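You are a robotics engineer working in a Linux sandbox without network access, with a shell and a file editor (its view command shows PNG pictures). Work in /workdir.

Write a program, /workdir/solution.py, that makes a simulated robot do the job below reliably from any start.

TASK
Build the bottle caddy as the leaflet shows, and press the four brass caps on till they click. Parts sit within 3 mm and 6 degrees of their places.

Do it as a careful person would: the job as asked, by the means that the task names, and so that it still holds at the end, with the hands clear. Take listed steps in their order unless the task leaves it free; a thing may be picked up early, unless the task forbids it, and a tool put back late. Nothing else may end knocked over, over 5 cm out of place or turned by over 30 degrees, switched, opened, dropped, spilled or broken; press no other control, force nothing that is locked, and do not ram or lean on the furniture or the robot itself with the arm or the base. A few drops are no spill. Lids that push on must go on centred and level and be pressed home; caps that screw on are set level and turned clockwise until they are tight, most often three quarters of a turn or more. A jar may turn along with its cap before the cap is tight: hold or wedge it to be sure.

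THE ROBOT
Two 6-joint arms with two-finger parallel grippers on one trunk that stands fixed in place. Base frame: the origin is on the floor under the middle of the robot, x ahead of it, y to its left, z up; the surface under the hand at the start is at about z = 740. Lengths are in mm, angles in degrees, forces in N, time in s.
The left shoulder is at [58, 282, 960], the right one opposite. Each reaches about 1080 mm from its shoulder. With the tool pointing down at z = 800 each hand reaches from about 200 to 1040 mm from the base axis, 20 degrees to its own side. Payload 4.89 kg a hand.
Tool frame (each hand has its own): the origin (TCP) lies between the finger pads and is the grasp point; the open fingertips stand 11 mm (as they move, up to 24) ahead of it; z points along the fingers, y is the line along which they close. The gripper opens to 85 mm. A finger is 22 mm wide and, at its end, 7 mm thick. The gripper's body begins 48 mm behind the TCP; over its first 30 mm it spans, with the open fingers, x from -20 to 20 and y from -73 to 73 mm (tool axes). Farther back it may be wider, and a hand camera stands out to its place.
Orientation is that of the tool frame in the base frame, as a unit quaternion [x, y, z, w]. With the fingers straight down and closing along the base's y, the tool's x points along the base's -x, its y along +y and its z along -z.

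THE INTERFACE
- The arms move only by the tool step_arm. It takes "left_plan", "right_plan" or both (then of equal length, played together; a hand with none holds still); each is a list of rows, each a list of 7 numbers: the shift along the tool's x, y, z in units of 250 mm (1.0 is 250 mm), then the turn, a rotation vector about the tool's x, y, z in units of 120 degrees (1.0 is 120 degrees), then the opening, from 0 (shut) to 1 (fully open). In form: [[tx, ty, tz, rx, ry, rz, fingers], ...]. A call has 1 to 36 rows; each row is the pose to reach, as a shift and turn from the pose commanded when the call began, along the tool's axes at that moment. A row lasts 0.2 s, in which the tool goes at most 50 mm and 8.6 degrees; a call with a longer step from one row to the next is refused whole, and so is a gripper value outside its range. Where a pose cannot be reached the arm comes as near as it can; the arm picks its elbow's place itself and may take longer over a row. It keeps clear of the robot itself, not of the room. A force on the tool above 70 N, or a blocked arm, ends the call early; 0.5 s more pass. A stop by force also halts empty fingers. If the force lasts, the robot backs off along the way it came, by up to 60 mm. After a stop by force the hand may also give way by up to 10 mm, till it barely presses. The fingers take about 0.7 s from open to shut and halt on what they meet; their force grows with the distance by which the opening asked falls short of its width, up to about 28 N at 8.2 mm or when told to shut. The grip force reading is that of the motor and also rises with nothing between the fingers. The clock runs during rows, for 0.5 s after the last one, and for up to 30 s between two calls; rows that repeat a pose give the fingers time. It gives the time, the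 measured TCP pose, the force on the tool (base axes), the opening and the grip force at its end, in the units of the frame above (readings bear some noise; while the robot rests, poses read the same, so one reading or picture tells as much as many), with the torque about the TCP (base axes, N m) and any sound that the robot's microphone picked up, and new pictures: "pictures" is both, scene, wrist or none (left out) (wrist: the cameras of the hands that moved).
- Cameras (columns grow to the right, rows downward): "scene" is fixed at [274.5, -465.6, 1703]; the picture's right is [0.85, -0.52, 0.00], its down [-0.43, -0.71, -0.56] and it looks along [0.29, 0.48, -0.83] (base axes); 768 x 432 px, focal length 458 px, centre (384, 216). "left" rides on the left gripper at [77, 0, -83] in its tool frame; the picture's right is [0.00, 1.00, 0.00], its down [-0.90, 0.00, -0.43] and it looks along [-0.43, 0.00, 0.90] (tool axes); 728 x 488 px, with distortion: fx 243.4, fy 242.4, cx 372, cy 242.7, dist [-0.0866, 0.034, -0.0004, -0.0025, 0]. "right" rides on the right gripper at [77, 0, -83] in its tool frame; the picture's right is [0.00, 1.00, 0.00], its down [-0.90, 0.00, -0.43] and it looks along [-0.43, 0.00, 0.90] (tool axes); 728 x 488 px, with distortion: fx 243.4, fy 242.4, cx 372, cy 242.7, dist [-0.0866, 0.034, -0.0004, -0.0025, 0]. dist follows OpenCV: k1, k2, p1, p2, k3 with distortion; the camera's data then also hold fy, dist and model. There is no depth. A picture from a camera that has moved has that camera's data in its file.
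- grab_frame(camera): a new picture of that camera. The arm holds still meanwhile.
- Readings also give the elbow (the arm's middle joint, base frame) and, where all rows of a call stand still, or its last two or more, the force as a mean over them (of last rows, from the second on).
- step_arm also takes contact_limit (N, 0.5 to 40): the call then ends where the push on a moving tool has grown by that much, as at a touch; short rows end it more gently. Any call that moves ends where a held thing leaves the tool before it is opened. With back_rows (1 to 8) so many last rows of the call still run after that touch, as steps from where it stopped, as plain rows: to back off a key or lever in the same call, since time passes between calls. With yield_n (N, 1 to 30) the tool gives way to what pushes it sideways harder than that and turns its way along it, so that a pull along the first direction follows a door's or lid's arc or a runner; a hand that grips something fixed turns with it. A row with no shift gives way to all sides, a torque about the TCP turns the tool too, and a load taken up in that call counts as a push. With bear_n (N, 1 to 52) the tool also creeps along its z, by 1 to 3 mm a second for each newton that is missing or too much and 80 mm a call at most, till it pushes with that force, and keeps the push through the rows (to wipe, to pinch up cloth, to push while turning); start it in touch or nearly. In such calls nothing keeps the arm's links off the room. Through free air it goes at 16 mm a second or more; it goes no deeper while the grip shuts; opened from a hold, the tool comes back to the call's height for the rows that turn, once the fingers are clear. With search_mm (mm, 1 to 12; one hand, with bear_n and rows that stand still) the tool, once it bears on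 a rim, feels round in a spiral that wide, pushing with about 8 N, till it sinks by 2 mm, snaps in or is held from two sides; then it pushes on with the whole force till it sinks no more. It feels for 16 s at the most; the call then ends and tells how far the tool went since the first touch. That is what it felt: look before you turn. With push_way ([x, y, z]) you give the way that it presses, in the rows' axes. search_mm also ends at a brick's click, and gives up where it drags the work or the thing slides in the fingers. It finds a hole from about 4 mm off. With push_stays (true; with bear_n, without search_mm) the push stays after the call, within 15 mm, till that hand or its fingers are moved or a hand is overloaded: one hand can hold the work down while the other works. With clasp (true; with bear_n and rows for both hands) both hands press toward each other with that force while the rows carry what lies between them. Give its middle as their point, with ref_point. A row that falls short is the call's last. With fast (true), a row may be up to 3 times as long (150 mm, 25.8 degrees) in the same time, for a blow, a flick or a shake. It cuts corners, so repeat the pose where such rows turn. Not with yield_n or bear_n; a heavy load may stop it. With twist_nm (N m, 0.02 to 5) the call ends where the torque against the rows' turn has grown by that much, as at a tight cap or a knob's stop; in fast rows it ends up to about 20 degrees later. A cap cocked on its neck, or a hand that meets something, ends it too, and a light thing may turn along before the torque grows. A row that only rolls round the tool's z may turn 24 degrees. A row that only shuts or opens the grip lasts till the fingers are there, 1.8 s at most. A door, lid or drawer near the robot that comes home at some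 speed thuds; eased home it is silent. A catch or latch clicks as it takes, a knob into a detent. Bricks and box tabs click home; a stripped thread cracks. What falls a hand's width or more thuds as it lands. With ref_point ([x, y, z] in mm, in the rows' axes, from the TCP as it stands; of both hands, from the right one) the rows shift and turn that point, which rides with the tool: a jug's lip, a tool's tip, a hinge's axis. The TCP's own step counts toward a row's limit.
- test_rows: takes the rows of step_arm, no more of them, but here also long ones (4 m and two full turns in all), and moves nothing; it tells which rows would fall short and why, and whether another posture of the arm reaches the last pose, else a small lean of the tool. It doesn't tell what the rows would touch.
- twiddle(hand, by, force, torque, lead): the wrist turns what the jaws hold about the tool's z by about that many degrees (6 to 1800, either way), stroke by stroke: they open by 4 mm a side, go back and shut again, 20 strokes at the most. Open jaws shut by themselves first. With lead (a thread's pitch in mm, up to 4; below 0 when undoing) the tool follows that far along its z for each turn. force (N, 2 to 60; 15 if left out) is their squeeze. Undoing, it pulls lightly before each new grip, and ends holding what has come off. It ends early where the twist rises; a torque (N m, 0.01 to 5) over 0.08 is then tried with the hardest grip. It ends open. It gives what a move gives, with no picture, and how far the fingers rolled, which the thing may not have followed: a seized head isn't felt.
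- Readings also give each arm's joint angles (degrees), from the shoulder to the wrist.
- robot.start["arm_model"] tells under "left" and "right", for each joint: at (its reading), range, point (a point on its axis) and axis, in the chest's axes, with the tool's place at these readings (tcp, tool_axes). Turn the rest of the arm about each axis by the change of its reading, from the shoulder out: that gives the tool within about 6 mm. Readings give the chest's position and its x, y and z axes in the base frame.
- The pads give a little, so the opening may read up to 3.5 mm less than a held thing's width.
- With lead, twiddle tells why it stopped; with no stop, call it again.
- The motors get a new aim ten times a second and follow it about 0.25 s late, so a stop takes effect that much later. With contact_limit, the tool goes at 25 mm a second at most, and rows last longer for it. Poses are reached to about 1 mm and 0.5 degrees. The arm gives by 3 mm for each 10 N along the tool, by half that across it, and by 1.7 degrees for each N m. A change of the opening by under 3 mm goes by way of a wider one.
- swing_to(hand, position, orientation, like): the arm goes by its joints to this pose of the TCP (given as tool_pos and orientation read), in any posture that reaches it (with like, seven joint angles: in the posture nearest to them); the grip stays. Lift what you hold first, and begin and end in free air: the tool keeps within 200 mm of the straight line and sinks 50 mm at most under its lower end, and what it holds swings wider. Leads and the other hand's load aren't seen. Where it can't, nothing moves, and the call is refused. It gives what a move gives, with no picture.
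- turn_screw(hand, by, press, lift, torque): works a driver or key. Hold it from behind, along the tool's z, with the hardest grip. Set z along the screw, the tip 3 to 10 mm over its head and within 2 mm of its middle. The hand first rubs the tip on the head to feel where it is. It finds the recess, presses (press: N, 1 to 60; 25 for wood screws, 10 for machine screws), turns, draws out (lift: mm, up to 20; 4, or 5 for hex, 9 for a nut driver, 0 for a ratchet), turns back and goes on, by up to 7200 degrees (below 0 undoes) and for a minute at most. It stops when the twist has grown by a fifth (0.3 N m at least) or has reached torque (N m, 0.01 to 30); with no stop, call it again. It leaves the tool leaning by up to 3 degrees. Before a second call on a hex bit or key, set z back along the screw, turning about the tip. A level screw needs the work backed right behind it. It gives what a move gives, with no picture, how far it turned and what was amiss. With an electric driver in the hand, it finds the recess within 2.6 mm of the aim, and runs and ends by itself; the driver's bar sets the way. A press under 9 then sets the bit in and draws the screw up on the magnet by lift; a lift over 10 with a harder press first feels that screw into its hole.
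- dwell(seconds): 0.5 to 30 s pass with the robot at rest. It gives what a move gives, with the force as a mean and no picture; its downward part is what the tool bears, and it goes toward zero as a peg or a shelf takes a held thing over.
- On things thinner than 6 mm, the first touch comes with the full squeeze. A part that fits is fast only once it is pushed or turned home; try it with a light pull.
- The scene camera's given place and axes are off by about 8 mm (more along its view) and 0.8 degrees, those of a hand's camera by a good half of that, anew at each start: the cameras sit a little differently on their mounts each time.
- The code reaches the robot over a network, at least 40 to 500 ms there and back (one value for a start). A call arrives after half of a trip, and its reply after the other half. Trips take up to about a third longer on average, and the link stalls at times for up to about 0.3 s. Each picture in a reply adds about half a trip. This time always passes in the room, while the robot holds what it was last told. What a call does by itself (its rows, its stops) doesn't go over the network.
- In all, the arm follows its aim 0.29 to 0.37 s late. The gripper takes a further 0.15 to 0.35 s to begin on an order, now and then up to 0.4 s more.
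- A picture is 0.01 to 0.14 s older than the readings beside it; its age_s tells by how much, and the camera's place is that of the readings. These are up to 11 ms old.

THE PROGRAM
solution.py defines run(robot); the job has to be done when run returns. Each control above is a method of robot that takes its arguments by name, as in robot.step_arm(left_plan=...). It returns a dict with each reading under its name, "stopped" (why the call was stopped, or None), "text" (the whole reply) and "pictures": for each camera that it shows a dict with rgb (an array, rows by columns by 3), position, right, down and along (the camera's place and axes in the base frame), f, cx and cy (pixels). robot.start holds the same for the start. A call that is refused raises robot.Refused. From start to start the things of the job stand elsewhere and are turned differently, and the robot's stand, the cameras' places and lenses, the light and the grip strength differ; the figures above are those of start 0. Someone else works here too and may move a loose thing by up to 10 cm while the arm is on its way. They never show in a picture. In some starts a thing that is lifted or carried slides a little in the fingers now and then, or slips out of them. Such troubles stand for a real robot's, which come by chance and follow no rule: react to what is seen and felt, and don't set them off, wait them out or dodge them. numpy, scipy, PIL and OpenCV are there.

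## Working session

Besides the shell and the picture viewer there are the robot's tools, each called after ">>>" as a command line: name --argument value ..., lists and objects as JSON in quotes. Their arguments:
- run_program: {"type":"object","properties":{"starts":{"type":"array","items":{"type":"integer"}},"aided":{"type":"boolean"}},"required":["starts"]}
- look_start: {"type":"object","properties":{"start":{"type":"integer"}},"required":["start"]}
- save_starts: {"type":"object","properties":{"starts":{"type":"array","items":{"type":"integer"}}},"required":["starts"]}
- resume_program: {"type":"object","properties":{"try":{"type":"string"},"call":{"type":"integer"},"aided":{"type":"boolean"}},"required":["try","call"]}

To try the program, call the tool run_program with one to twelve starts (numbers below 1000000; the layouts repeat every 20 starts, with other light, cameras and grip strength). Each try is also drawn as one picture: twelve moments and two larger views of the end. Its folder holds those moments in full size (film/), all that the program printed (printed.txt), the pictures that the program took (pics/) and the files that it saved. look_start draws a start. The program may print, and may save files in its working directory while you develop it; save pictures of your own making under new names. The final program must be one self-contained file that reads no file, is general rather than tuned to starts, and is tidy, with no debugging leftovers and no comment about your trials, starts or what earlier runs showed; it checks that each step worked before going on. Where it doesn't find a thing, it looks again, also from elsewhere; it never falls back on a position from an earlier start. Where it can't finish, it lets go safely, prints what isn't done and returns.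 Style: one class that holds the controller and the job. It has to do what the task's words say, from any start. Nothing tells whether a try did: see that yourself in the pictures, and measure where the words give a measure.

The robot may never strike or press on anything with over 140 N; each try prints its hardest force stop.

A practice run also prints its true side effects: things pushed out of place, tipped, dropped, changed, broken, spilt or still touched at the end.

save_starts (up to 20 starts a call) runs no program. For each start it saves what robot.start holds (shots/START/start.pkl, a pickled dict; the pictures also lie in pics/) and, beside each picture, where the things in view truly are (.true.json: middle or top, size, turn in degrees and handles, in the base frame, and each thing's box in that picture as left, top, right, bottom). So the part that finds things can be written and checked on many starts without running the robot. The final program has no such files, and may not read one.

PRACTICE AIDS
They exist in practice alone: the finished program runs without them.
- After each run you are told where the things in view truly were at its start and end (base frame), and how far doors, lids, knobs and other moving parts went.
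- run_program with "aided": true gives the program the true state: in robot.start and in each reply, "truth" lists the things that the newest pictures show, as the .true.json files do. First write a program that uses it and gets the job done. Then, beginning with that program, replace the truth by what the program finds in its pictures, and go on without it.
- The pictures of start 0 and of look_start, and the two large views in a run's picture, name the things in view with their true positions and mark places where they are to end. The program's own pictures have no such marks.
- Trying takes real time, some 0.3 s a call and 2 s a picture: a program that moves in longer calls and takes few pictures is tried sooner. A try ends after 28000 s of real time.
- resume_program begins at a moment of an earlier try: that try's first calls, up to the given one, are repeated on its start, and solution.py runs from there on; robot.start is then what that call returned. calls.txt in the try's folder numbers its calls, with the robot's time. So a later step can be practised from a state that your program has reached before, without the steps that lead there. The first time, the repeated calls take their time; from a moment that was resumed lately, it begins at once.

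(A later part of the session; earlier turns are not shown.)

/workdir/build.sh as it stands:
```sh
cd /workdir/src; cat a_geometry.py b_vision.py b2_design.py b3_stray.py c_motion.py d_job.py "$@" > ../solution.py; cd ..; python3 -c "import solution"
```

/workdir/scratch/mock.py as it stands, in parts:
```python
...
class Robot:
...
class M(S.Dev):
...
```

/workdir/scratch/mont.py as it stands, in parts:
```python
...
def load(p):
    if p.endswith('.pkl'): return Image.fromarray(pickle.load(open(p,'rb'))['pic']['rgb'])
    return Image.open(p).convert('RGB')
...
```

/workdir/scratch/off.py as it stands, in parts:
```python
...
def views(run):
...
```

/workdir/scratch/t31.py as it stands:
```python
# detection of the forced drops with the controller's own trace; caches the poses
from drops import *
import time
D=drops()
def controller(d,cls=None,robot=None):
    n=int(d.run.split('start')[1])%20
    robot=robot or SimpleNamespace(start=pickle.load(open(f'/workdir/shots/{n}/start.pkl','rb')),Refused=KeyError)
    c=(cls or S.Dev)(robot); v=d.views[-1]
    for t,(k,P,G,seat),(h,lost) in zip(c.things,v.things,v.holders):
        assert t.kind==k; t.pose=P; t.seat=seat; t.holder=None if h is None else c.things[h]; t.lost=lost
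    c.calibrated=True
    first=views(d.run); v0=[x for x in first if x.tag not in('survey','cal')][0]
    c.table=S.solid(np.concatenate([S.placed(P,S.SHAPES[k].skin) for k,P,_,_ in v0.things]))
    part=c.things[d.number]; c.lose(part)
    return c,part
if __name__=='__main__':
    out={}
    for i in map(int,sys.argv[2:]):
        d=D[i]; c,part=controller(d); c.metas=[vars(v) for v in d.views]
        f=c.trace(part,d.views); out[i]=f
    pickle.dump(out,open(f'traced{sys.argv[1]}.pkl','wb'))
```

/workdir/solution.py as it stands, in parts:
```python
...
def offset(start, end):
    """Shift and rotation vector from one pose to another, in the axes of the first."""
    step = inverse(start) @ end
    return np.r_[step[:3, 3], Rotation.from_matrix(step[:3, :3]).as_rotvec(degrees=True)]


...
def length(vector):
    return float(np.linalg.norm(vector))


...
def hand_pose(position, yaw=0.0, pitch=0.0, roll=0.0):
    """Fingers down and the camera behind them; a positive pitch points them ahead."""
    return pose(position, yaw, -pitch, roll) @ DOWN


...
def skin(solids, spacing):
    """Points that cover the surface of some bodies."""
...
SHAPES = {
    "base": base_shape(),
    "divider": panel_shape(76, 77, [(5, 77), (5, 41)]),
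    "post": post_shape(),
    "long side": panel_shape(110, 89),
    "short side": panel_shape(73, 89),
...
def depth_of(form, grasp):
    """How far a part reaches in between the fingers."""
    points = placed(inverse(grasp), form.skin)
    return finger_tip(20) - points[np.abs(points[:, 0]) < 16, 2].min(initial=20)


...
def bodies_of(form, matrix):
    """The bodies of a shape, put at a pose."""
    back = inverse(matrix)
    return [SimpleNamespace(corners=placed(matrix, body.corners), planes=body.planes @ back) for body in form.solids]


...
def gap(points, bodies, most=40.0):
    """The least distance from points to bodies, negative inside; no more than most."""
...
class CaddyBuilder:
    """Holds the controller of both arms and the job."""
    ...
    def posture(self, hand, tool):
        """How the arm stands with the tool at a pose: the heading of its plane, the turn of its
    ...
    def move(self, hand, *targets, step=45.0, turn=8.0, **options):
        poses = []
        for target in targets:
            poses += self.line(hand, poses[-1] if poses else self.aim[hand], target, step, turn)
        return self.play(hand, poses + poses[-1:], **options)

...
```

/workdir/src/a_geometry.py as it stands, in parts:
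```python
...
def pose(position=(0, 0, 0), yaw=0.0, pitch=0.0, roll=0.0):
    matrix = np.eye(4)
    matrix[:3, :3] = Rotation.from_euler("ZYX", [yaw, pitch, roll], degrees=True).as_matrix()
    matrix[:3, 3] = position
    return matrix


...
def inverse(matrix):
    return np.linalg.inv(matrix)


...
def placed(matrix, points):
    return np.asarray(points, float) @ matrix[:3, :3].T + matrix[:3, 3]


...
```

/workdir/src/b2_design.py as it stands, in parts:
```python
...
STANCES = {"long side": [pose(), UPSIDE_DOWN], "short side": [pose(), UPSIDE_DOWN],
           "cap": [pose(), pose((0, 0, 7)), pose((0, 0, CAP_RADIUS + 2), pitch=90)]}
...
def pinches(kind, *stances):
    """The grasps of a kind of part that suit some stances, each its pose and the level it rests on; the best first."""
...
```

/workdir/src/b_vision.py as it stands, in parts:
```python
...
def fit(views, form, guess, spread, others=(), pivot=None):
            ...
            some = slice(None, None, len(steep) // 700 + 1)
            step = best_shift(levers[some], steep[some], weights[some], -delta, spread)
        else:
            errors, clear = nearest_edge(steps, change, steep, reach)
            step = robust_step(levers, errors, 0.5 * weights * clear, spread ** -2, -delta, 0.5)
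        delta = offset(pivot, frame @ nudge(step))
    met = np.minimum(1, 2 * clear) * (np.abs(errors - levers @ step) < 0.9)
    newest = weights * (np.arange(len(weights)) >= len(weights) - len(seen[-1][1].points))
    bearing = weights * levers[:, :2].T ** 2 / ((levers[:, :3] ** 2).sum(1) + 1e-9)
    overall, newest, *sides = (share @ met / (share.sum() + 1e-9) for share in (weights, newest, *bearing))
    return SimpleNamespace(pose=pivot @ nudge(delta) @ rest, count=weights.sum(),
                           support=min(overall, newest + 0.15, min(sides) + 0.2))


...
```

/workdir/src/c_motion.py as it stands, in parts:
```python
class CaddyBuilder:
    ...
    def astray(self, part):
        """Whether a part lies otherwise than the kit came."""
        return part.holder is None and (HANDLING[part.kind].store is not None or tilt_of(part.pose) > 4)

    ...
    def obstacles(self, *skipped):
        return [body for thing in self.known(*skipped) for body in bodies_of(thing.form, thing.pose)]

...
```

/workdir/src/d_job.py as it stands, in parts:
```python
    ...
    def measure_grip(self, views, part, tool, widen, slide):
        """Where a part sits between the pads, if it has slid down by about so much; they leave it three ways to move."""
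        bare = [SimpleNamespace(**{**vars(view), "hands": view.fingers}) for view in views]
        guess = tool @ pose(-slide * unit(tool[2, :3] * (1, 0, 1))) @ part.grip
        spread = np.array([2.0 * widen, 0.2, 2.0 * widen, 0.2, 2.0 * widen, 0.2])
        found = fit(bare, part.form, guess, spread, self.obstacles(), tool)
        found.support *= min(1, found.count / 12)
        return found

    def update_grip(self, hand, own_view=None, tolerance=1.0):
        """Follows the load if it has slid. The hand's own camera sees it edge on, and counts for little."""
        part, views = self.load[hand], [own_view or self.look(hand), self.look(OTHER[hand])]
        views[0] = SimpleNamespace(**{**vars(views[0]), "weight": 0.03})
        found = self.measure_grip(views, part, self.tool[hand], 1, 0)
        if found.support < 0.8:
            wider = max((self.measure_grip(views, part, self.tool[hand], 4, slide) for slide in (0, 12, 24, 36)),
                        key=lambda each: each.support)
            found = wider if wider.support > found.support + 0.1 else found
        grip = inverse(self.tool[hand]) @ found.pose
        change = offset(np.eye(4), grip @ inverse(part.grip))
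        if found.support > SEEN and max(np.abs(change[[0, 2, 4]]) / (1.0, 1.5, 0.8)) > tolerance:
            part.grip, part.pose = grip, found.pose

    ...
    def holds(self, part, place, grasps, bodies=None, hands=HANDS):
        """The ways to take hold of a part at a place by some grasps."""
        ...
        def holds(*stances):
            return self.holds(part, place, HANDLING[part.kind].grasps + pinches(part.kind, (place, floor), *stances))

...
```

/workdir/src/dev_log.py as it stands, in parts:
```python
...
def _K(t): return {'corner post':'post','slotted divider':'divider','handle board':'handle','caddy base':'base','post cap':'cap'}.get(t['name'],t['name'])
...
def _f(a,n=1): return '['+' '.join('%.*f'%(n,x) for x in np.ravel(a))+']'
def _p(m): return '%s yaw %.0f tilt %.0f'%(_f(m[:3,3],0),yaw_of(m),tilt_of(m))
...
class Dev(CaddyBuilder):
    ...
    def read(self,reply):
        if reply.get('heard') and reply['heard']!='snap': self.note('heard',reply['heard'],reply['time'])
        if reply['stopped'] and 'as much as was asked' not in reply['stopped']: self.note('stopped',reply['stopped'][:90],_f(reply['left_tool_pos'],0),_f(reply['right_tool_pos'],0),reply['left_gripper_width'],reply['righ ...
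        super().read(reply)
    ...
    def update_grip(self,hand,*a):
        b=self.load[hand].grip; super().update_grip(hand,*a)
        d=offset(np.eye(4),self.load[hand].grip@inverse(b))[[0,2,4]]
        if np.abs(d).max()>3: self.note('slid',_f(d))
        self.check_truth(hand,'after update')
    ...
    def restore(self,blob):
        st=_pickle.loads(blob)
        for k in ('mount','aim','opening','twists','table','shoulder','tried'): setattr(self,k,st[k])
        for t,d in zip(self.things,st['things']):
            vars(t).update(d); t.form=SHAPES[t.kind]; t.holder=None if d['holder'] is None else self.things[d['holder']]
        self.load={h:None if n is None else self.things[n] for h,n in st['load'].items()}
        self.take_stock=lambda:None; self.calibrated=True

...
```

```bash
cd /workdir/scratch && cat > t33.py <<'E'
from off import *
import solution as S
# arm clearance to the handle for all logged tool poses (tilt 0) in runs
r=SimpleNamespace(start=pickle.load(open('/workdir/shots/0/start.pkl','rb')))
c=S.CaddyBuilder(r)
res=[]
for run in sorted(glob.glob('/workdir/runs/01[02]_*')+glob.glob('/workdir/runs/009_*')):
    try: M=pickle.load(open(run+'/metas.pkl','rb'))
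    except Exception: continue
    times=np.array([m['time'] for m in M]); best=(999,); blocked=[]
    for l in open(run+'/printed.txt'):
        m=re.match(r'\s+([lr]) ([\d.]+) \d+ \[([-\d. ]+)\] yaw ([-\d.]+)',l)
        if not m: continue
        hand={'l':'left','r':'right'}[m[1]]; t=float(m[2]); p=np.array(m[3].split(),float)
        if p[2]>830: continue
        meta=M[max(0,np.searchsorted(times,t)-1)]
        H=[x for x in meta['things'] if x[0]=='handle' and x[2] is None]
        if not H: continue
        b=S.bodies_of(S.SHAPES['handle'],H[0][1])
        a=c.posture(hand,S.hand_pose(p,float(m[4]))).corners
        pts=np.r_[np.linspace(a[0],a[1],6),np.linspace(a[1],a[2],8)]
        g=[round(S.gap(x[None],b,300)) for x in pts]
        if 'blocked' in l: blocked.append((t,p.round(),g))
        elif not blocked and min(g)<best[0]: best=(min(g),t,hand,p.round(),int(np.argmin(g)))
    print(run[-12:],best)
    for x in blocked[:5]: print('   blocked',x)
E
python3 t33.py; cat t20.py | head -60
```

```text
/009_start21 (143, 148.3, 'left', array([610., 194., 829.]), 13)
/009_start29 (128, 190.5, 'left', array([558., 233., 829.]), 13)
/009_start33 (142, 239.7, 'left', array([659., 381., 829.]), 13)
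/009_start38 (80, 960.7, 'left', array([ 474., -218.,  767.]), 13)
/010_start41 (129, 211.4, 'left', array([609., 232., 830.]), 13)
/010_start43 (129, 206.1, 'left', array([559., 231., 829.]), 13)
/010_start45 (130, 295.8, 'left', array([509., 284., 828.]), 13)
/010_start46 (128, 202.1, 'left', array([512., 231., 829.]), 13)
/010_start47 (86, 1168.6, 'left', array([ 506., -237.,  765.]), 13)
/010_start48 (132, 214.9, 'left', array([660., 282., 828.]), 13)
/010_start50 (152, 184.5, 'left', array([557., 294., 828.]), 13)
/010_start51 (128, 249.8, 'left', array([610., 233., 828.]), 13)
/010_start52 (84, 1412.5, 'left', array([755.,  45., 765.]), 9)
/010_start54 (129, 198.6, 'left', array([560., 233., 830.]), 13)
/010_start56 (128, 195.1, 'left', array([610., 233., 828.]), 13)
/010_start57 (90, 1180.6, 'left', array([ 513., -195.,  765.]), 13)
/012_start21 (93, 1789.6, 'right', array([611., 123., 811.]), 11)
   blocked (1797.1, array([610., 124., 782.]), [154, 144, 134, 124, 114, 106, 106, 94, 83, 75, 68, 65, 64, 64])
   blocked (1803.3, array([615., 128., 784.]), [159, 148, 138, 128, 119, 110, 110, 98, 88, 79, 72, 68, 67, 67])
   blocked (1808.0, array([621., 132., 788.]), [164, 154, 144, 134, 125, 115, 115, 104, 93, 84, 77, 72, 70, 70])
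   blocked (1812.3, array([626., 136., 790.]), [169, 159, 149, 139, 129, 120, 120, 108, 98, 89, 81, 76, 73, 73])
   blocked (1816.8, array([631., 139., 794.]), [173, 163, 153, 143, 133, 124, 124, 113, 102, 93, 85, 79, 76, 76])
/012_start46 (65, 1287.4, 'left', array([ 664., -120.,  766.]), 7)
/012_start50 (121, 678.0, 'left', array([662., 482., 829.]), 10)
/012_start51 (95, 1784.6, 'left', array([ 498., -133.,  766.]), 13)
from off import *
import solution as S, collections
SH={'left':np.array([60,420,960.]),'right':np.array([60,-420,960.])}
def ik(hand,T):
    W=S.placed(T,(0,0,-242))-SH[hand]; x,y,_=W
    h=np.arctan2(y,x)+S.SIDE[hand]*np.arcsin(min(1,134/np.hypot(x,y)))
    n=np.array([-np.sin(h),np.cos(h),0]); f=np.array([np.cos(h),np.sin(h),0]); z=T[:3,2]
    link=np.cross(z,n); link/=np.linalg.norm(link)
    P=W-100*link; r,hh=P@f,P[2]; d=np.hypot(r,hh)
    j6=np.degrees(np.arctan2(np.cross(link,-T[:3,0])@-z,link@-T[:3,0]))
    j5=np.degrees(np.arccos(z@n))
    c=np.clip((d*d-426**2-392**2)/(2*426*392),-1,1); j3=np.degrees(np.arccos(c))
    j2=90-np.degrees(np.arctan2(hh,r))-np.degrees(np.arctan2(392*np.sin(np.radians(j3)),426+392*c))
    j4=j2+j3-90+np.degrees(np.arctan2(link[2],link@f))+90
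    return np.degrees(h),j2,j3,j4,j5,j6,d
if __name__=='__main__':
  rows=collections.defaultdict(list)
  for f in sorted(glob.glob('../runs/011_*/reach.pkl')):
    for hand,T,L,aims,r in pickle.load(open(f,'rb')):
        m=re.search(r'row ([\d, ]+) \(row \d+: (.*?); short by (\S+) mm and (\S+)',r['text']); k=(hand,m[2][:32] if m else 'ok')
        rows[k].append((ik(hand,T),ik(hand,aims[hand])[5],[ik(hand,x)[5] for x in L],T[:3,3],S.tilt_of(T@S.DOWN),m and m.groups(),r['text'][-50:]))
  for k,R in rows.items():
    print(k,len(R))
    A=np.array([r[0] for r in R]); print('  min',A.min(0),'\n  max',A.max(0))
    if 'ok' not in k[1] and ('other' not in k[1] or k[0]=='left'):
        for r in R[:12]: print('     ',np.round(r[0]),round(r[1]),np.round(r[2]),np.round(r[3]),round(r[4]),r[5][0],r[5][2:])
```

```bash
cd /workdir && cat scratch/t32.py; grep -h "blocked" runs/0*/printed.txt | grep -o "the arm was blocked ([a-z ]*)" | sort | uniq -c; grep -l "blocked" runs/0*/printed.txt; grep "!!" runs/012_start51/printed.txt | awk '$2>1750 && $2<2260' | cut -c1-170 | grep -v slid
```

```text
# kinematic recovery of the forced drops
from mock import *
from t31 import D,controller
F={**pickle.load(open('traced0.pkl','rb')),**pickle.load(open('traced1.pkl','rb'))}
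for i in map(int,sys.argv[1:]):
    d=D[i]; r=Robot(int(d.run.split('start')[1])%20); c,part=controller(d,M,r); c.log=[]
    if F[i].support<0.55: continue
    out=io.StringIO(); t=time.time()
    with contextlib.redirect_stdout(out):
        c.put(part,S.rested(part.kind,F[i].pose)); c.take_in(part); p0=part.pose
        try: c.recover()
        except RuntimeError as e: c.note('FAIL',e)
    txt=out.getvalue(); open(f'mockd{i}.txt','w').write(txt)
    print(i,d.kind,S._p(p0),'%.0fs'%(time.time()-t),[' '.join(l.split()[2:]).replace('relay '+d.kind+' early','') for l in txt.split('\n') if l.startswith('!!')],flush=True)
    917 the arm was blocked (forearm on something outside)
runs/012_start21/printed.txt
!! 1753.5 cap trace cap 21 views 223+8 [497 -134 740] yaw -2 tilt 3 sup 0.89 n 308 12s 
!! 1792.0 cap TROUBLE the fingers did not get hold of the cap
!! 1828.5 cap trace cap 21 views 233+8 [582 -142 740] yaw -0 tilt 9 sup 0.87 n 291 8s 
!! 1878.1 cap trace cap 21 views 241+8 [582 -142 740] yaw -1 tilt 2 sup 0.86 n 312 10s 
!! 1997.5 cap stuck at 13.7
!! 2018.0 cap stuck at 10.6
!! 2036.9 cap stuck at 10.8
!! 2073.5 cap stuck at 10.7
!! 2108.9 cap stuck at 7.9
!! 2129.2 cap stuck at 10.6
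!! 2132.3 cap TROUBLE the cap did not go in
!! 2135.9 cap relay cap early 1s right [-0 3 51] z[-0.0 0.1 -1.0] t20 o0 c0.0 to [510 -125 740] yaw -60 tilt 0 c1.5
!! 2199.6 cap trace cap 21 views 277+8 [478 -168 747] yaw -37 tilt 90 sup 0.71 n 217 9s 
!! 2237.3 cap not reached left [-6.5 1.4 0.9] [0.2 -0.1 -0.1] [420 520 1050] yaw 0 tilt 0 time: 2237.3 left_tool_pos: [413.5, 521.4, 1050.9] left_orientation: [-0.003, 1.
!! 2254.4 cap trace cap 21 views 285+8 [483 -179 749] yaw 65 tilt 86 sup 0.77 n 313 10s 
!! 2254.4 cap relay cap early 2s NO PLAN
!! 2254.4 cap TROUBLE no hand can pick up the fallen cap
!! 2254.4 cap relay cap early 2s NO PLAN
!! 2254.4 cap TROUBLE no hand can pick up the fallen cap
!! 2254.4 cap relay cap early 2s NO PLAN
!! 2254.4 cap TROUBLE no hand can pick up the fallen cap
!! 2254.4 cap relay cap early 1s NO PLAN
!! 2254.4 cap TROUBLE no hand can pick up the fallen cap
!! 2254.4 cap relay cap early 1s NO PLAN
!! 2254.4 cap TROUBLE no hand can pick up the fallen cap
```

```bash
cd /workdir && grep -n -B22 "1792.0 cap TROUBLE" runs/012_start51/printed.txt | cut -c1-170; cd scratch; cat > t34.py <<'E'
from mock import *
def restored(run,t):
    st=pickle.load(open(f'/workdir/runs/{run}/states.pkl','rb')); k=min(st,key=lambda k:abs(k-t))
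    r=Robot(int(run.split('start')[1])%20); c=M(r); c.restore(st[k])
    for h in S.HANDS: r.T[h]=c.aim[h].copy(); r.r[h+'_tool_pos']=c.aim[h][:3,3]; r.r[h+'_orientation']=R.from_matrix(c.aim[h][:3,:3]).as_quat()
    c.read(dict(r.r)); return c
if __name__=='__main__':
  for run,t in (('012_start50',1788.9),('012_start51',2254.4)):
    c=restored(run,t); part=[p for p in c.parts if c.astray(p)][0]
    print(run,S._p(part.pose),'base',S._p(c.base.pose),'rel',S.placed(S.inverse(c.base.pose),part.pose[:3,3]))
    place=part.pose; floor=S.placed(place,part.form.corners)[:,2].min()
    print(' floor',floor,'gap',S.gap(S.placed(place,part.form.skin),c.obstacles(part),200))
    for st in S.STANCES['cap']:
        g=S.pinches('cap',(place,floor),(st,0)); h=list(c.holds(part,place,g))
        print('  stance',S._p(st),len(g),len(h))
    g=S.pinches('cap',(place,floor)); print('  any',len(g),len(list(c.holds(part,place,g))))
E
python3 t34.py
```

```text
1311-  view 228 right
1312-    r 1748.4 9 [482.5 -144.2 872.0] yaw 35.3 d [1.5 -0.3 0.0] F [-0.4 -0.4 0.2] w 85.2    
1313-  view 229 right
1314-    r 1753.5 20 [497.2 -167.2 843.6] yaw -89.8 d [1.0 -1.7 0.5] F [0.0 0.2 -0.4] w 85.2    
1315-  view 230 right
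1316-!! 1753.5 cap trace cap 21 views 223+8 [497 -134 740] yaw -2 tilt 3 sup 0.89 n 308 12s 
1317-== INSTALL cap [-117 80 106] t 1753.5
1318-    r 1770.5 14 [421.0 -521.0 1051.1] yaw 0.3 d [1.0 -1.0 1.1] F [0.3 0.3 -1.0] w 85.2    
1319-    l 1776.2 24 [495.8 -132.9 867.3] yaw -62.0 d [-1.1 0.4 -0.1] F [0.1 0.2 -0.2] w 85.3    
1320-    l 1778.2 2 [495.9 -132.9 867.4] yaw -62.0 d [-1.0 0.4 0.0] F [-0.0 0.2 -0.1] w 33.6    
1321-  view 231 left
1322-  measure cap 21 d [-0.1 -0.2 0.0 0.0 -0.0 0.0] n 65 sup 0.81  
1323-    l 1779.9 3 [495.6 -132.5 812.2] yaw -62.0 d [-1.2 1.0 -0.2] F [-0.3 0.3 -0.1] w 33.6    
1324-  view 232 left
1325-  measure cap 21 d [-0.0 -0.1 0.1 0.0 -0.0 0.0] n 133 sup 0.82  
1326-    l 1781.6 2 [495.3 -132.1 788.5] yaw -62.0 d [-1.4 1.5 0.3] F [-0.2 -0.2 -0.5] w 33.6    
1327-    l 1782.7 2 [496.5 -133.6 788.3] yaw -62.0 d [-1.0 0.7 0.3] F [0.1 0.9 0.9] w 33.6    
1328-    l 1784.6 2 [497.5 -133.2 766.2] yaw -62.0 d [0.0 1.1 0.2] F [-0.1 0.1 0.1] w 33.6    5
1329-    l 1786.3 2 [497.4 -133.1 766.2] yaw -62.0 d [-0.1 1.2 0.2] F [0.0 -0.1 0.1] w 0.0    
1330-    l 1788.7 6 [497.4 -133.1 766.1] yaw -62.0 d [-0.1 1.2 0.1] F [0.1 0.1 0.1] w 4.2    
1331-    l 1790.3 2 [497.4 -133.1 766.1] yaw -62.0 d [-0.1 1.2 0.1] F [-0.1 -0.4 -0.1] w 34.1    
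1332-    l 1792.0 5 [497.9 -133.8 834.9] yaw -62.0 d [0.4 0.5 -1.1] F [0.3 0.0 0.3] w 34.1    
1333:!! 1792.0 cap TROUBLE the fingers did not get hold of the cap
012_start50 [542 29 758] yaw 90 tilt 180 base [653 88 760] yaw 86 tilt 0 rel [-66.68 107.02  -1.27]
 floor 740.0 gap 0.44359474292969026
  stance [0 0 0] yaw 0 tilt 0 0 0
  stance [0 0 7] yaw 0 tilt 0 0 0
  stance [0 0 12] yaw 0 tilt 90 8 0
  any 208 0
012_start51 [483 -180 750] yaw 65 tilt 90 base [641 40 759] yaw 7 tilt 0 rel [-182.98 -199.87   -9.45]
 floor 740.0 gap 2.8973766126495573
  stance [0 0 0] yaw 0 tilt 0 0 0
  stance [0 0 7] yaw 0 tilt 0 6 0
  stance [0 0 12] yaw 0 tilt 90 24 0
  any 24 0
```

```bash
cd /workdir && grep -H "held thing left" runs/0*/printed.txt | grep '!!' | sed 's/runs\///; s/\/printed.txt:!!//; s/stopped stopped in//; s/the held thing left the tool[^[]*//' | cut -c1-150; grep -H -i "slipped" runs/0*/printed.txt | grep -v '!!' | sed 's/runs\///; s/\/printed.txt://' | cut -c1-110
```

```text
010_start46 774.4 long rail  row 13 (right hand): [419.6 518.6 1048.6] [527.5 -278.2 1013.4] 22.8 0.0
010_start50 191.2 drop  row 1 (left hand): [559.4 295.0 860.3] [417.6 -518.3 1047.7] 0.0 85.2
010_start51 793.2 drop  row 1 (left hand): [613.1 418.4 975.6] [418.2 -517.3 1045.1] 0.0 85.3
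011_start78 167.6 drop  row 1 (left hand): [601.5 50.7 892.3] [419.1 -518.6 1050.5] 0.0 85.4
012_start46 1139.9 short rail  row 8 (left hand): [680 -175 1014] [420 -520 1051] 0.1 37.8
012_start51 464.1 post  row 15 (left hand): [586 -76 959] [419 -521 1046] 0.0 37.9
009_start21divider: it slipped out of the fingers
009_start33divider: it slipped out of the fingers
012_start21Trouble: the cap slipped out of the fingers.
012_start46Trouble: the divider slipped out of the fingers.
012_start46Trouble: the short rail slipped out of the fingers.
012_start51Trouble: the post slipped out of the fingers.
```

```bash
cd /workdir && mkdir -p scratch/src_v5 && cp src/*.py scratch/src_v5/ && python3 - <<'E'
import re
def sub(path,a,b):
    s=open(path).read(); assert s.count(a)==1,(path,a,s.count(a)); open(path,'w').write(s.replace(a,b))
V='src/b_vision.py'
sub(V,"    bearing = weights * levers[:, :2].T ** 2 / ((levers[:, :3] ** 2).sum(1) + 1e-9)\n",
      "    loosest = np.argsort(-spread[:3], kind=\"stable\")[:2]\n    bearing = weights * levers[:, loosest].T ** 2 / ((levers[:, :3] ** 2).sum(1) + 1e-9)\n")
J='src/d_job.py'
sub(J,'''        """Where a part sits between the pads, if it has slid down by about so much; they leave it three ways to move."""''',
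'''        """Where a part sits between the pads, if it has slid down by about so much; they leave it three
        ways to move. The wider the search, the more of its edges have to bear the result out."""''')
sub(J,"        found.support *= min(1, found.count / 12)\n",
      "        found.support *= min(1, found.count / 12 / widen) * (depth_of(part.form, inverse(found.pose) @ tool) > 3)\n")
sub(J,'''            wider = max((self.measure_grip(views, part, self.tool[hand], 4, slide) for slide in (0, 12, 24, 36)),
                        key=lambda each: each.support)
''','''            slides = np.arange(0, np.clip(depth_of(part.form, inverse(part.grip)), 1, 40), 12)
            wider = max((self.measure_grip(views, part, self.tool[hand], 4, slide) for slide in slides),
                        key=lambda each: each.support)
''')
E
sh build.sh dev_log.py; cd scratch; cat > t35.py <<'E'
# offline replay of grip updates against the truth
from off import *
import solution as S,os,io,contextlib
r0=SimpleNamespace(start=pickle.load(open('/workdir/shots/0/start.pkl','rb')))
class C(S.CaddyBuilder):
    def look(s,hand): return s.V[hand]
    def obstacles(s,*k): return s.obs
    def measure_grip(s,views,part,tool,widen,slide):
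        f=super().measure_grip(views,part,tool,widen,slide); s.log.append('%d/%d:%s n%d s%.2f'%(widen,slide,S._f(S.offset(np.eye(4),S.inverse(tool)@f.pose@S.inverse(part.grip))[[0,2,4]]),f.count,f.support)); return f
c=C(r0); E={}
kinds=os.environ.get('K','').split(',')
for run in sys.argv[1:]:
    V=views(run); cur=None
    for a,b in zip(V,V[1:]):
        held=[(j,t) for j,t in enumerate(a.things) if t[2] is not None]
        if not held: cur=None; continue
        j,(kind,P,G,seat)=held[0]; tool=P@S.inverse(G)
        if cur is None or cur.j!=j: cur=SimpleNamespace(j=j,kind=kind,form=S.SHAPES[kind],grip=G,n=0)
        if kinds!=[''] and kind not in kinds: continue
        if a.hand==b.hand or S.length(tool[:3,3]-a.tool[:3,3])>1.5 or b.things[j][2] is None or cur.n>3: continue
        if S.length((b.things[j][1]@S.inverse(b.things[j][2]))[:3,3]-a.tool[:3,3])>1.5: continue
        cur.n+=1; cur.pose=a.tool@cur.grip
        c.V={a.hand:a,b.hand:b}; c.tool[a.hand]=a.tool; c.load[a.hand]=cur; c.log=[]
        c.obs=[x for k,(kd,p,g,s) in enumerate(b.things) if g is None and kd in S.SHAPES for x in S.bodies_of(S.SHAPES[kd],p)]
        f=cur.form; mid=(f.skin.min(0)+f.skin.max(0))/2; c0=S.placed(cur.pose,mid)
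        T=sorted((t for v in (b,a) for t in v.truth or [] if S._K(t)==kind),key=lambda t:S.length(c0-t['centre']))
        c.update_grip(a.hand,None,4 if cur.n==1 else 1); c1=S.placed(a.tool@cur.grip,mid)
        if T and S.length(c0-T[0]['centre'])<45:
            e0,e1=(a.tool[:3,:3].T@(T[0]['centre']-x) for x in (c0,c1))
            if cur.n>1: E.setdefault(kind,[]).append((*e0[[0,2]],*e1[[0,2]]))
            if cur.n>1 and (abs(e1[0])>1.6 or abs(e1[2])>2.2) or np.abs(e1-e0).max()>2: print(run[-11:],kind,a.index,cur.n,'before',e0.round(1),'after',e1.round(1),c.log if np.abs(e1).max()>2 else '',flush=True)
        elif S.length(c1-c0)>1.5: print(run[-11:],kind,a.index,'no truth, moved',(c1-c0).round(1),c.log)
for k,e in E.items(): e=np.array(e); print(k,len(e),'rms before/after',np.sqrt((e**2).mean(0)),'max',np.abs(e).max(0))
E
(python3 t35.py 012_start21 012_start50 010_start41 010_start45 010_start47 010_start48 > o1.txt 2>&1 & python3 t35.py 012_start46 012_start51 010_start46 010_start52 010_start57 010_start51 > o2.txt 2>&1; wait); cat o1.txt o2.txt | cut -c1-330
```

```text
Traceback (most recent call last):
  File "/workdir/scratch/t35.py", line 27, in <module>
    c.update_grip(a.hand,None,4 if cur.n==1 else 1); c1=S.placed(a.tool@cur.grip,mid)
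    ~~~~~~~~~~~~~^^^^^^^^^^^^^^^^^^^^^^^^^^^^^^^^^^
  File "/workdir/solution.py", line 1453, in update_grip
    found = self.measure_grip(views, part, self.tool[hand], 1, 0)
  File "/workdir/scratch/t35.py", line 9, in measure_grip
    f=super().measure_grip(views,part,tool,widen,slide); s.log.append('%d/%d:%s n%d s%.2f'%(widen,slide,S._f(S.offset(np.eye(4),S.inverse(tool)@f.pose@S.inverse(part.grip))[[0,2,4]]),f.count,f.support)); return f
  File "/workdir/solution.py", line 1445, in measure_grip
    found = fit(bare, part.form, guess, spread, self.obstacles(), tool)
  File "/workdir/solution.py", line 482, in fit
    seen = [(view, visible_edges(view, form, frame @ rest, others)) for view in views]
                   ~~~~~~~~~~~~~^^^^^^^^^^^^^^^^^^^^^^^^^^^^^^^^^^
  File "/workdir/solution.py", line 396, in visible_edges
    keep = project(view, points)[1]
           ~~~~~~~^^^^^^^^^^^^^^
  File "/workdir/solution.py", line 371, in project
    rows, columns = view.rgb.shape[:2]
                    ^^^^^^^^
AttributeError: 'types.SimpleNamespace' object has no attribute 'rgb'
Traceback (most recent call last):
  File "/workdir/scratch/t35.py", line 27, in <module>
    c.update_grip(a.hand,None,4 if cur.n==1 else 1); c1=S.placed(a.tool@cur.grip,mid)
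    ~~~~~~~~~~~~~^^^^^^^^^^^^^^^^^^^^^^^^^^^^^^^^^^
  File "/workdir/solution.py", line 1453, in update_grip
    found = self.measure_grip(views, part, self.tool[hand], 1, 0)
  File "/workdir/scratch/t35.py", line 9, in measure_grip
    f=super().measure_grip(views,part,tool,widen,slide); s.log.append('%d/%d:%s n%d s%.2f'%(widen,slide,S._f(S.offset(np.eye(4),S.inverse(tool)@f.pose@S.inverse(part.grip))[[0,2,4]]),f.count,f.support)); return f
  File "/workdir/solution.py", line 1445, in measure_grip
    found = fit(bare, part.form, guess, spread, self.obstacles(), tool)
  File "/workdir/solution.py", line 482, in fit
    seen = [(view, visible_edges(view, form, frame @ rest, others)) for view in views]
                   ~~~~~~~~~~~~~^^^^^^^^^^^^^^^^^^^^^^^^^^^^^^^^^^
  File "/workdir/solution.py", line 396, in visible_edges
    keep = project(view, points)[1]
           ~~~~~~~^^^^^^^^^^^^^^
  File "/workdir/solution.py", line 371, in project
    rows, columns = view.rgb.shape[:2]
                    ^^^^^^^^
AttributeError: 'types.SimpleNamespace' object has no attribute 'rgb'
```

```bash
cd /workdir/scratch && sed -i 's/cur.n+=1; cur.pose/a.rgb,b.rgb; cur.n+=1; cur.pose/' t35.py && (python3 t35.py 012_start21 012_start50 010_start41 010_start45 010_start47 010_start48 > o1.txt 2>&1 & python3 t35.py 012_start46 012_start51 010_start46 010_start52 010_start57 010_start51 > o2.txt 2>&1; wait); cat o1.txt o2.txt | cut -c1-300
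```

```text
012_start21 post 51 2 before [ 0.4 -0.4  3.1] after [ 0.4 -0.4  3.1] ['1/0:[-0.2 1.4 0.3] n122 s0.86']
012_start21 post 53 3 before [-0.3 -0.1  2.4] after [ 0.1 -0.1 -0.1] 
012_start21 post 101 1 before [ 0.6 -0.1 18.1] after [  0.1  -0.1 -20.3] ['1/0:[0.4 0.1 0.4] n92 s0.40', '4/0:[0.4 0.1 0.3] n91 s0.40', '4/12:[0.6 18.1 -0.0] n116 s0.70', '4/24:[0.6 18.9 0.0] n116 s0.50', '4/36:[0.7 38.5 -0.5] n134 s0.71']
012_start21 post 103 2 before [ -0.3   0.5 -20.1] after [ -0.    0.5 -44.1] ['1/0:[-0.3 -0.0 0.0] n120 s0.31', '4/0:[-0.4 -0.2 0.1] n121 s0.33', '4/12:[-8.1 8.9 -0.7] n97 s0.39', '4/24:[-1.4 23.9 1.0] n124 s0.53']
012_start21 post 105 3 before [ -0.3  -0.3 -44.3] after [ -0.3  -0.3 -44.3] ['1/0:[0.5 -0.5 -0.5] n90 s0.51', '4/0:[0.5 -0.3 -0.5] n92 s0.55']
012_start21 long rail 164 2 before [ 0.2 -0.5  1.7] after [ 0.3 -0.5 -0.6] 
012_start50 long side 71 2 before [0.2 0.  3.9] after [ 1.1 -0.   0.5] 
012_start50 long rail 125 2 before [ 0.2 -0.1  1.9] after [ 0.2 -0.1 -0.6] 
010_start41 long side 87 2 before [7.5 0.1 1.8] after [2.7 0.1 2.7] ['1/0:[2.0 -2.0 1.6] n78 s0.86']
010_start41 long side 89 3 before [2.2 0.2 2.4] after [2.2 0.2 2.4] ['1/0:[0.1 -0.1 -0.2] n77 s1.00']
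010_start41 long side 91 4 before [2.3 1.  2. ] after [2.3 1.  2. ] ['1/0:[0.2 -0.2 -0.4] n78 s1.00']
010_start41 short rail 163 1 before [-0.5 -0.3  2.6] after [-0.8 -0.3  0.1] 
010_start45 divider 31 2 before [-0.7  0.3 -0.6] after [0.7 0.3 1.5] 
010_start45 divider 39 1 before [-0.2  0.2 -7. ] after [-0.3  0.2 -0.3] 
010_start45 divider 49 1 before [ 0.1 -0.1 18. ] after [ 0.1 -0.1  1. ] 
010_start45 post 89 1 before [ 0.  -0.3 11.4] after [ 0.4 -0.3 -0.1] 
010_start47 divider 31 2 before [-0.4 -0.4 -1.2] after [-0.  -0.4  2.7] ['1/0:[-0.4 0.3 0.2] n55 s0.59', '4/0:[-0.8 -3.8 0.7] n56 s0.75', '4/12:[-0.9 10.3 0.8] n56 s0.37']
010_start47 post 71 2 before [-0.8 -0.5 -0.4] after [-0.2 -0.4 -5.6] ['1/0:[-0.4 -0.2 -0.2] n81 s0.37', '4/0:[-0.4 5.3 -0.3] n81 s0.92', '4/12:[-0.4 9.4 -0.3] n82 s0.31', '4/24:[0.7 23.4 -2.2] n78 s0.78', '4/36:[0.1 42.5 -2.6] n95 s0.32']
010_start47 handle 121 2 before [ 0.2  0.6 -0. ] after [0.8 0.6 3.6] ['1/0:[0.5 -3.1 -0.6] n143 s0.58', '4/0:[0.8 -3.7 -0.8] n144 s0.70', '4/12:[0.8 -3.5 -0.8] n144 s0.66', '4/24:[1.7 4.2 -0.4] n147 s0.48']
010_start47 handle 123 3 before [0.2 0.5 3.7] after [0.2 0.5 3.7] ['1/0:[-0.0 -0.2 -0.6] n143 s0.73', '4/0:[0.0 -0.2 -0.6] n144 s0.72', '4/12:[0.1 -0.1 -0.6] n143 s0.73', '4/24:[1.1 7.9 0.1] n146 s0.47']
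010_start47 handle 125 4 before [ 0.8 -0.1  3.2] after [ 0.8 -0.1  3.2] ['1/0:[0.4 -0.2 -0.3] n151 s0.60', '4/0:[-0.9 -0.9 -0.3] n142 s0.67', '4/12:[0.4 0.1 -0.1] n151 s0.60', '4/24:[0.3 4.2 0.1] n149 s0.51']
010_start47 long rail 139 2 before [-0.   0.3 -2.4] after [-0.   0.3  0. ] 
010_start48 divider 39 2 before [-1.  -0.3 -0.5] after [ 1.  -0.3 -0. ] 
divider 14 rms before/after [0.73 0.68 0.66 1.06] max [1.54 1.16 1.54 2.67]
post 28 rms before/after [ 0.51  9.24  0.42 11.87] max [ 1.35 44.26  1.06 44.26]
long side 16 rms before/after [2.06 1.44 1.13 1.18] max [7.51 3.9  2.73 2.73]
short side 10 rms before/after [0.56 0.4  0.56 0.4 ] max [0.91 0.58 0.91 0.58]
handle 8 rms before/after [0.5  1.77 0.57 2.18] max [0.88 3.72 0.88 3.72]
long rail 12 rms before/after [0.42 1.28 0.32 0.69] max [1.02 2.45 0.63 1.24]
short rail 10 rms before/after [0.47 0.99 0.44 0.82] max [0.9  1.41 0.9  1.41]
012_start46 divider 54 2 before [-0.2 -0.1  4.3] after [ 0.3 -0.1  1.2] 
012_start46 post 75 2 before [-0.8 -0.2  2.3] after [-0.8 -0.2  2.3] ['1/0:[-0.6 1.2 0.4] n125 s0.95']
012_start46 short rail 173 1 before [ 0.5 -0.5  3.2] after [-0.2 -0.5 -0.3] 
012_start51 short side 136 1 before [0.2 0.1 6.6] after [0.3 0.1 0.1] 
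010_start46 post 71 2 before [-0.1 -0.3  5.4] after [-0.2 -0.3  1.5] 
010_start46 short side 101 1 before [ 0.1 -0.4  8.1] after [-0.  -0.4 -0.2] 
010_start46 handle 121 2 before [0.7 0.4 3.6] after [-0.1  0.3  0.5] 
010_start52 divider 46 2 before [-0.7  0.3  3.5] after [1.  0.3 2.4] ['1/0:[-1.2 1.1 -0.8] n34 s0.75', '4/0:[-1.4 1.7 -0.9] n34 s0.58', '4/12:[-1.8 3.2 -0.1] n36 s0.45']
010_start52 post 54 2 before [-0.5  0.3 -0.2] after [ -0.6   0.4 -15.6] ['1/0:[-0.3 -0.6 0.5] n138 s0.49', '4/0:[-0.4 -0.9 0.6] n138 s0.48', '4/12:[-0.2 15.4 0.7] n127 s0.82', '4/24:[-0.1 17.6 0.6] n123 s0.58', '4/36:[0.0 32.5 0.5] n120 s0.80']
010_start52 short side 110 2 before [ 0.2 -0.1  3.7] after [ 1.9 -0.1 17.1] ['1/0:[-0.3 -0.0 0.5] n30 s0.19', '4/0:[-1.7 -13.4 0.1] n43 s0.49', '4/12:[0.1 11.7 0.2] n1 s0.01', '4/24:[0.1 23.8 0.1] n1 s0.01']
010_start52 short side 112 3 before [ 2.5  0.1 17.4] after [ 2.5  0.1 17.5] ['1/0:[-0.9 -0.1 2.1] n42 s0.54', '4/0:[-0.9 -0.0 3.6] n42 s0.55', '4/12:[-1.0 0.1 3.7] n42 s0.55', '4/24:[-2.6 23.5 0.2] n19 s0.23', '4/36:[2.3 35.8 0.1] n1 s0.01']
010_start52 handle 128 1 before [ 0.1 -0.1 25.6] after [-0.8 -0.5 -0.8] 
010_start52 handle 130 2 before [-3.4  0.1 -0.1] after [ 0.4 -0.3  0.6] 
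010_start52 handle 132 3 before [ 3.6 -0.7  0.5] after [ 0.1 -0.8  0.8] 
010_start57 divider 31 2 before [-0.4  0.2 -0.6] after [-0.4  0.1  1.5] 
010_start57 divider 39 2 before [-0.5 -0.1 -0.7] after [-0.7 -0.1  1.8] 
010_start51 divider 31 2 before [-0.5  0.5 -0.2] after [-1.4  0.4  2. ] ['1/0:[0.2 -0.2 0.9] n80 s0.38', '4/0:[-0.2 -2.3 1.5] n81 s0.78', '4/12:[0.2 10.1 1.4] n78 s0.38']
010_start51 long side 83 2 before [0.7 0.2 6. ] after [-0.5  0.3  0.7] 
divider 13 rms before/after [0.57 1.74 0.67 1.34] max [1.11 4.34 1.41 2.42]
post 25 rms before/after [0.43 1.38 0.44 3.26] max [ 0.8   5.44  0.8  15.64]
long side 16 rms before/after [0.54 1.53 0.43 0.43] max [1.25 5.97 1.13 0.87]
short side 13 rms before/after [0.82 4.96 0.98 6.81] max [ 2.52 17.43  2.52 17.52]
handle 8 rms before/after [1.81 1.35 0.49 0.55] max [3.55 3.61 1.31 0.89]
long rail 9 rms before/after [0.41 0.93 0.5  0.89] max [0.68 1.46 0.89 1.46]
short rail 8 rms before/after [0.62 0.7  0.77 0.63] max [1.08 1.12 1.29 1.12]
```

```bash
cd /workdir && cp scratch/src_v5/b_vision.py src/b_vision.py && sh build.sh dev_log.py && cd scratch && cat > t35.sh <<'E'
(python3 t35.py 012_start21 012_start50 010_start41 010_start45 010_start47 010_start48 010_start56 > o1.txt 2>&1 & python3 t35.py 012_start46 012_start51 010_start46 010_start52 010_start57 010_start51 010_start43 010_start54 > o2.txt 2>&1; wait); cat o1.txt o2.txt | grep -v '\] $' | cut -c1-280
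E
time sh t35.sh
```

```text
012_start21 post 51 2 before [ 0.4 -0.4  3.1] after [ 0.4 -0.4  3.1] ['1/0:[-0.2 1.4 0.3] n122 s0.90']
012_start21 post 53 3 before [-0.3 -0.1  2.4] after [-0.3 -0.1  2.4] ['1/0:[-0.5 0.5 0.3] n121 s0.83']
012_start21 post 55 4 before [-0.7  0.1  2.3] after [-0.7  0.1  2.3] ['1/0:[-0.5 0.5 -0.4] n121 s0.84']
010_start41 long side 87 2 before [7.5 0.1 1.8] after [2.7 0.1 2.7] ['1/0:[2.0 -2.0 1.6] n78 s0.86']
010_start41 long side 89 3 before [2.2 0.2 2.4] after [2.2 0.2 2.4] ['1/0:[0.1 -0.1 -0.2] n77 s1.00']
010_start41 long side 91 4 before [2.3 1.  2. ] after [2.3 1.  2. ] ['1/0:[0.2 -0.2 -0.4] n78 s1.00']
010_start47 handle 121 2 before [ 0.2  0.6 -0. ] after [0.8 0.6 3. ] ['1/0:[0.5 -3.1 -0.6] n143 s0.62', '4/0:[0.8 -3.7 -0.8] n144 s0.70', '4/12:[0.8 -3.5 -0.8] n144 s0.66', '4/24:[1.7 4.2 -0.4] n147 s0.59']
010_start47 handle 123 3 before [0.2 0.5 3.1] after [0.2 0.5 3.1] ['1/0:[0.4 -0.6 -0.7] n141 s0.73', '4/0:[0.5 -0.6 -0.8] n141 s0.73', '4/12:[0.4 -0.7 -0.9] n143 s0.74', '4/24:[0.3 3.4 0.1] n149 s0.68']
010_start47 handle 125 4 before [ 0.7 -0.1  2.6] after [ 0.7 -0.1  2.6] ['1/0:[0.6 -0.6 -0.4] n151 s0.61', '4/0:[0.8 -0.9 -0.5] n151 s0.63', '4/12:[0.6 -0.9 -0.9] n142 s0.69', '4/24:[1.2 4.7 -0.4] n145 s0.64']
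010_start56 short side 126 3 before [ 0.1 -0.1  0.2] after [ 1.3 -0.1  8.8] ['1/0:[0.0 -0.1 0.5] n33 s0.37', '4/0:[1.3 -8.6 -3.5] n45 s0.55', '4/12:[0.3 11.8 0.0] n1 s0.02', '4/24:[0.6 23.8 0.1] n1 s0.01']
010_start56 short side 128 4 before [ 1.7 -0.   8. ] after [ 4.6 -0.  10.5] ['1/0:[1.1 -0.6 0.9] n49 s0.58', '4/0:[-5.6 -2.4 5.1] n58 s0.77', '4/12:[-7.0 7.3 8.2] n61 s0.77', '4/24:[1.6 23.6 0.2] n4 s0.08', '4/36:[3.0 35.7 0.1] n1 s0.00']
010_start56 short side 147 3 before [-0.8 -0.2  0.6] after [-1.  -0.2  8.3] ['1/0:[-0.0 -0.0 0.0] n6 s0.06', '4/0:[2.3 -7.8 -3.1] n43 s0.48', '4/12:[0.5 11.8 0.0] n1 s0.02', '4/24:[1.0 23.8 0.1] n1 s0.01']
010_start56 short side 149 4 before [-0.2  0.2  8.3] after [-3.7  0.2  8.2] ['1/0:[0.4 0.1 1.2] n44 s0.21', '4/0:[2.5 0.2 1.8] n51 s0.53', '4/12:[0.6 12.0 0.0] n6 s0.04', '4/24:[-0.2 23.6 -0.3] n3 s0.03', '4/36:[8.3 34.9 5.3] n15 s0.22']
divider 16 rms before/after [0.69 0.72 0.63 0.78] max [1.54 1.27 1.54 1.35]
post 32 rms before/after [0.53 0.99 0.47 0.96] max [1.35 3.14 1.06 3.14]
long side 19 rms before/after [1.91 1.33 1.05 1.09] max [7.51 3.9  2.73 2.73]
short side 19 rms before/after [0.75 2.71 1.57 4.17] max [ 1.75  8.34  4.62 10.51]
handle 8 rms before/after [0.49 1.47 0.56 1.81] max [0.88 3.11 0.88 3.11]
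long rail 12 rms before/after [0.42 1.28 0.32 0.69] max [1.02 2.45 0.63 1.24]
short rail 10 rms before/after [0.47 0.99 0.44 0.82] max [0.9  1.41 0.9  1.41]
012_start46 post 75 2 before [-0.8 -0.2  2.3] after [-0.8 -0.2  2.3] ['1/0:[-0.6 1.2 0.4] n125 s0.95']
010_start52 divider 46 2 before [-0.7  0.3  3.5] after [1.  0.3 2.4] ['1/0:[-1.2 1.1 -0.8] n34 s0.76', '4/0:[-1.4 1.7 -0.9] n34 s0.58', '4/12:[-1.8 3.2 -0.1] n36 s0.56']
010_start52 short side 110 2 before [ 0.2 -0.1  3.7] after [ 1.9 -0.1 17.1] ['1/0:[-0.3 -0.0 0.5] n30 s0.19', '4/0:[-1.7 -13.4 0.1] n43 s0.49', '4/12:[0.1 11.7 0.2] n1 s0.01', '4/24:[0.1 23.8 0.1] n1 s0.01']
010_start52 short side 112 3 before [ 2.5  0.1 17.4] after [ 2.5  0.1 17.5] ['1/0:[-0.9 -0.1 2.1] n42 s0.54', '4/0:[-0.9 -0.0 3.6] n42 s0.55', '4/12:[-1.0 0.1 3.7] n42 s0.55', '4/24:[-2.6 23.5 0.2] n19 s0.23', '4/36:[2.3 35.8 0.1] n1 s0.01']
010_start43 post 47 2 before [0.5 0.1 2.6] after [0.5 0.1 2.6] ['1/0:[-0.2 0.9 0.5] n135 s0.93']
divider 17 rms before/after [0.69 1.49 0.7  0.87] max [1.15 4.34 1.38 2.42]
post 33 rms before/after [0.45 1.35 0.45 1.  ] max [0.8  5.44 0.8  2.57]
long side 18 rms before/after [0.52 1.47 0.42 0.49] max [1.25 5.97 1.13 0.87]
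short side 13 rms before/after [0.82 4.96 0.98 6.81] max [ 2.52 17.43  2.52 17.52]
handle 8 rms before/after [1.81 1.35 0.49 0.55] max [3.55 3.61 1.31 0.89]
long rail 9 rms before/after [0.41 0.93 0.5  0.89] max [0.68 1.46 0.89 1.46]
short rail 8 rms before/after [0.62 0.7  0.77 0.63] max [1.08 1.12 1.29 1.12]
real	1m50.314s
user	3m35.660s
sys	0m1.236s
```

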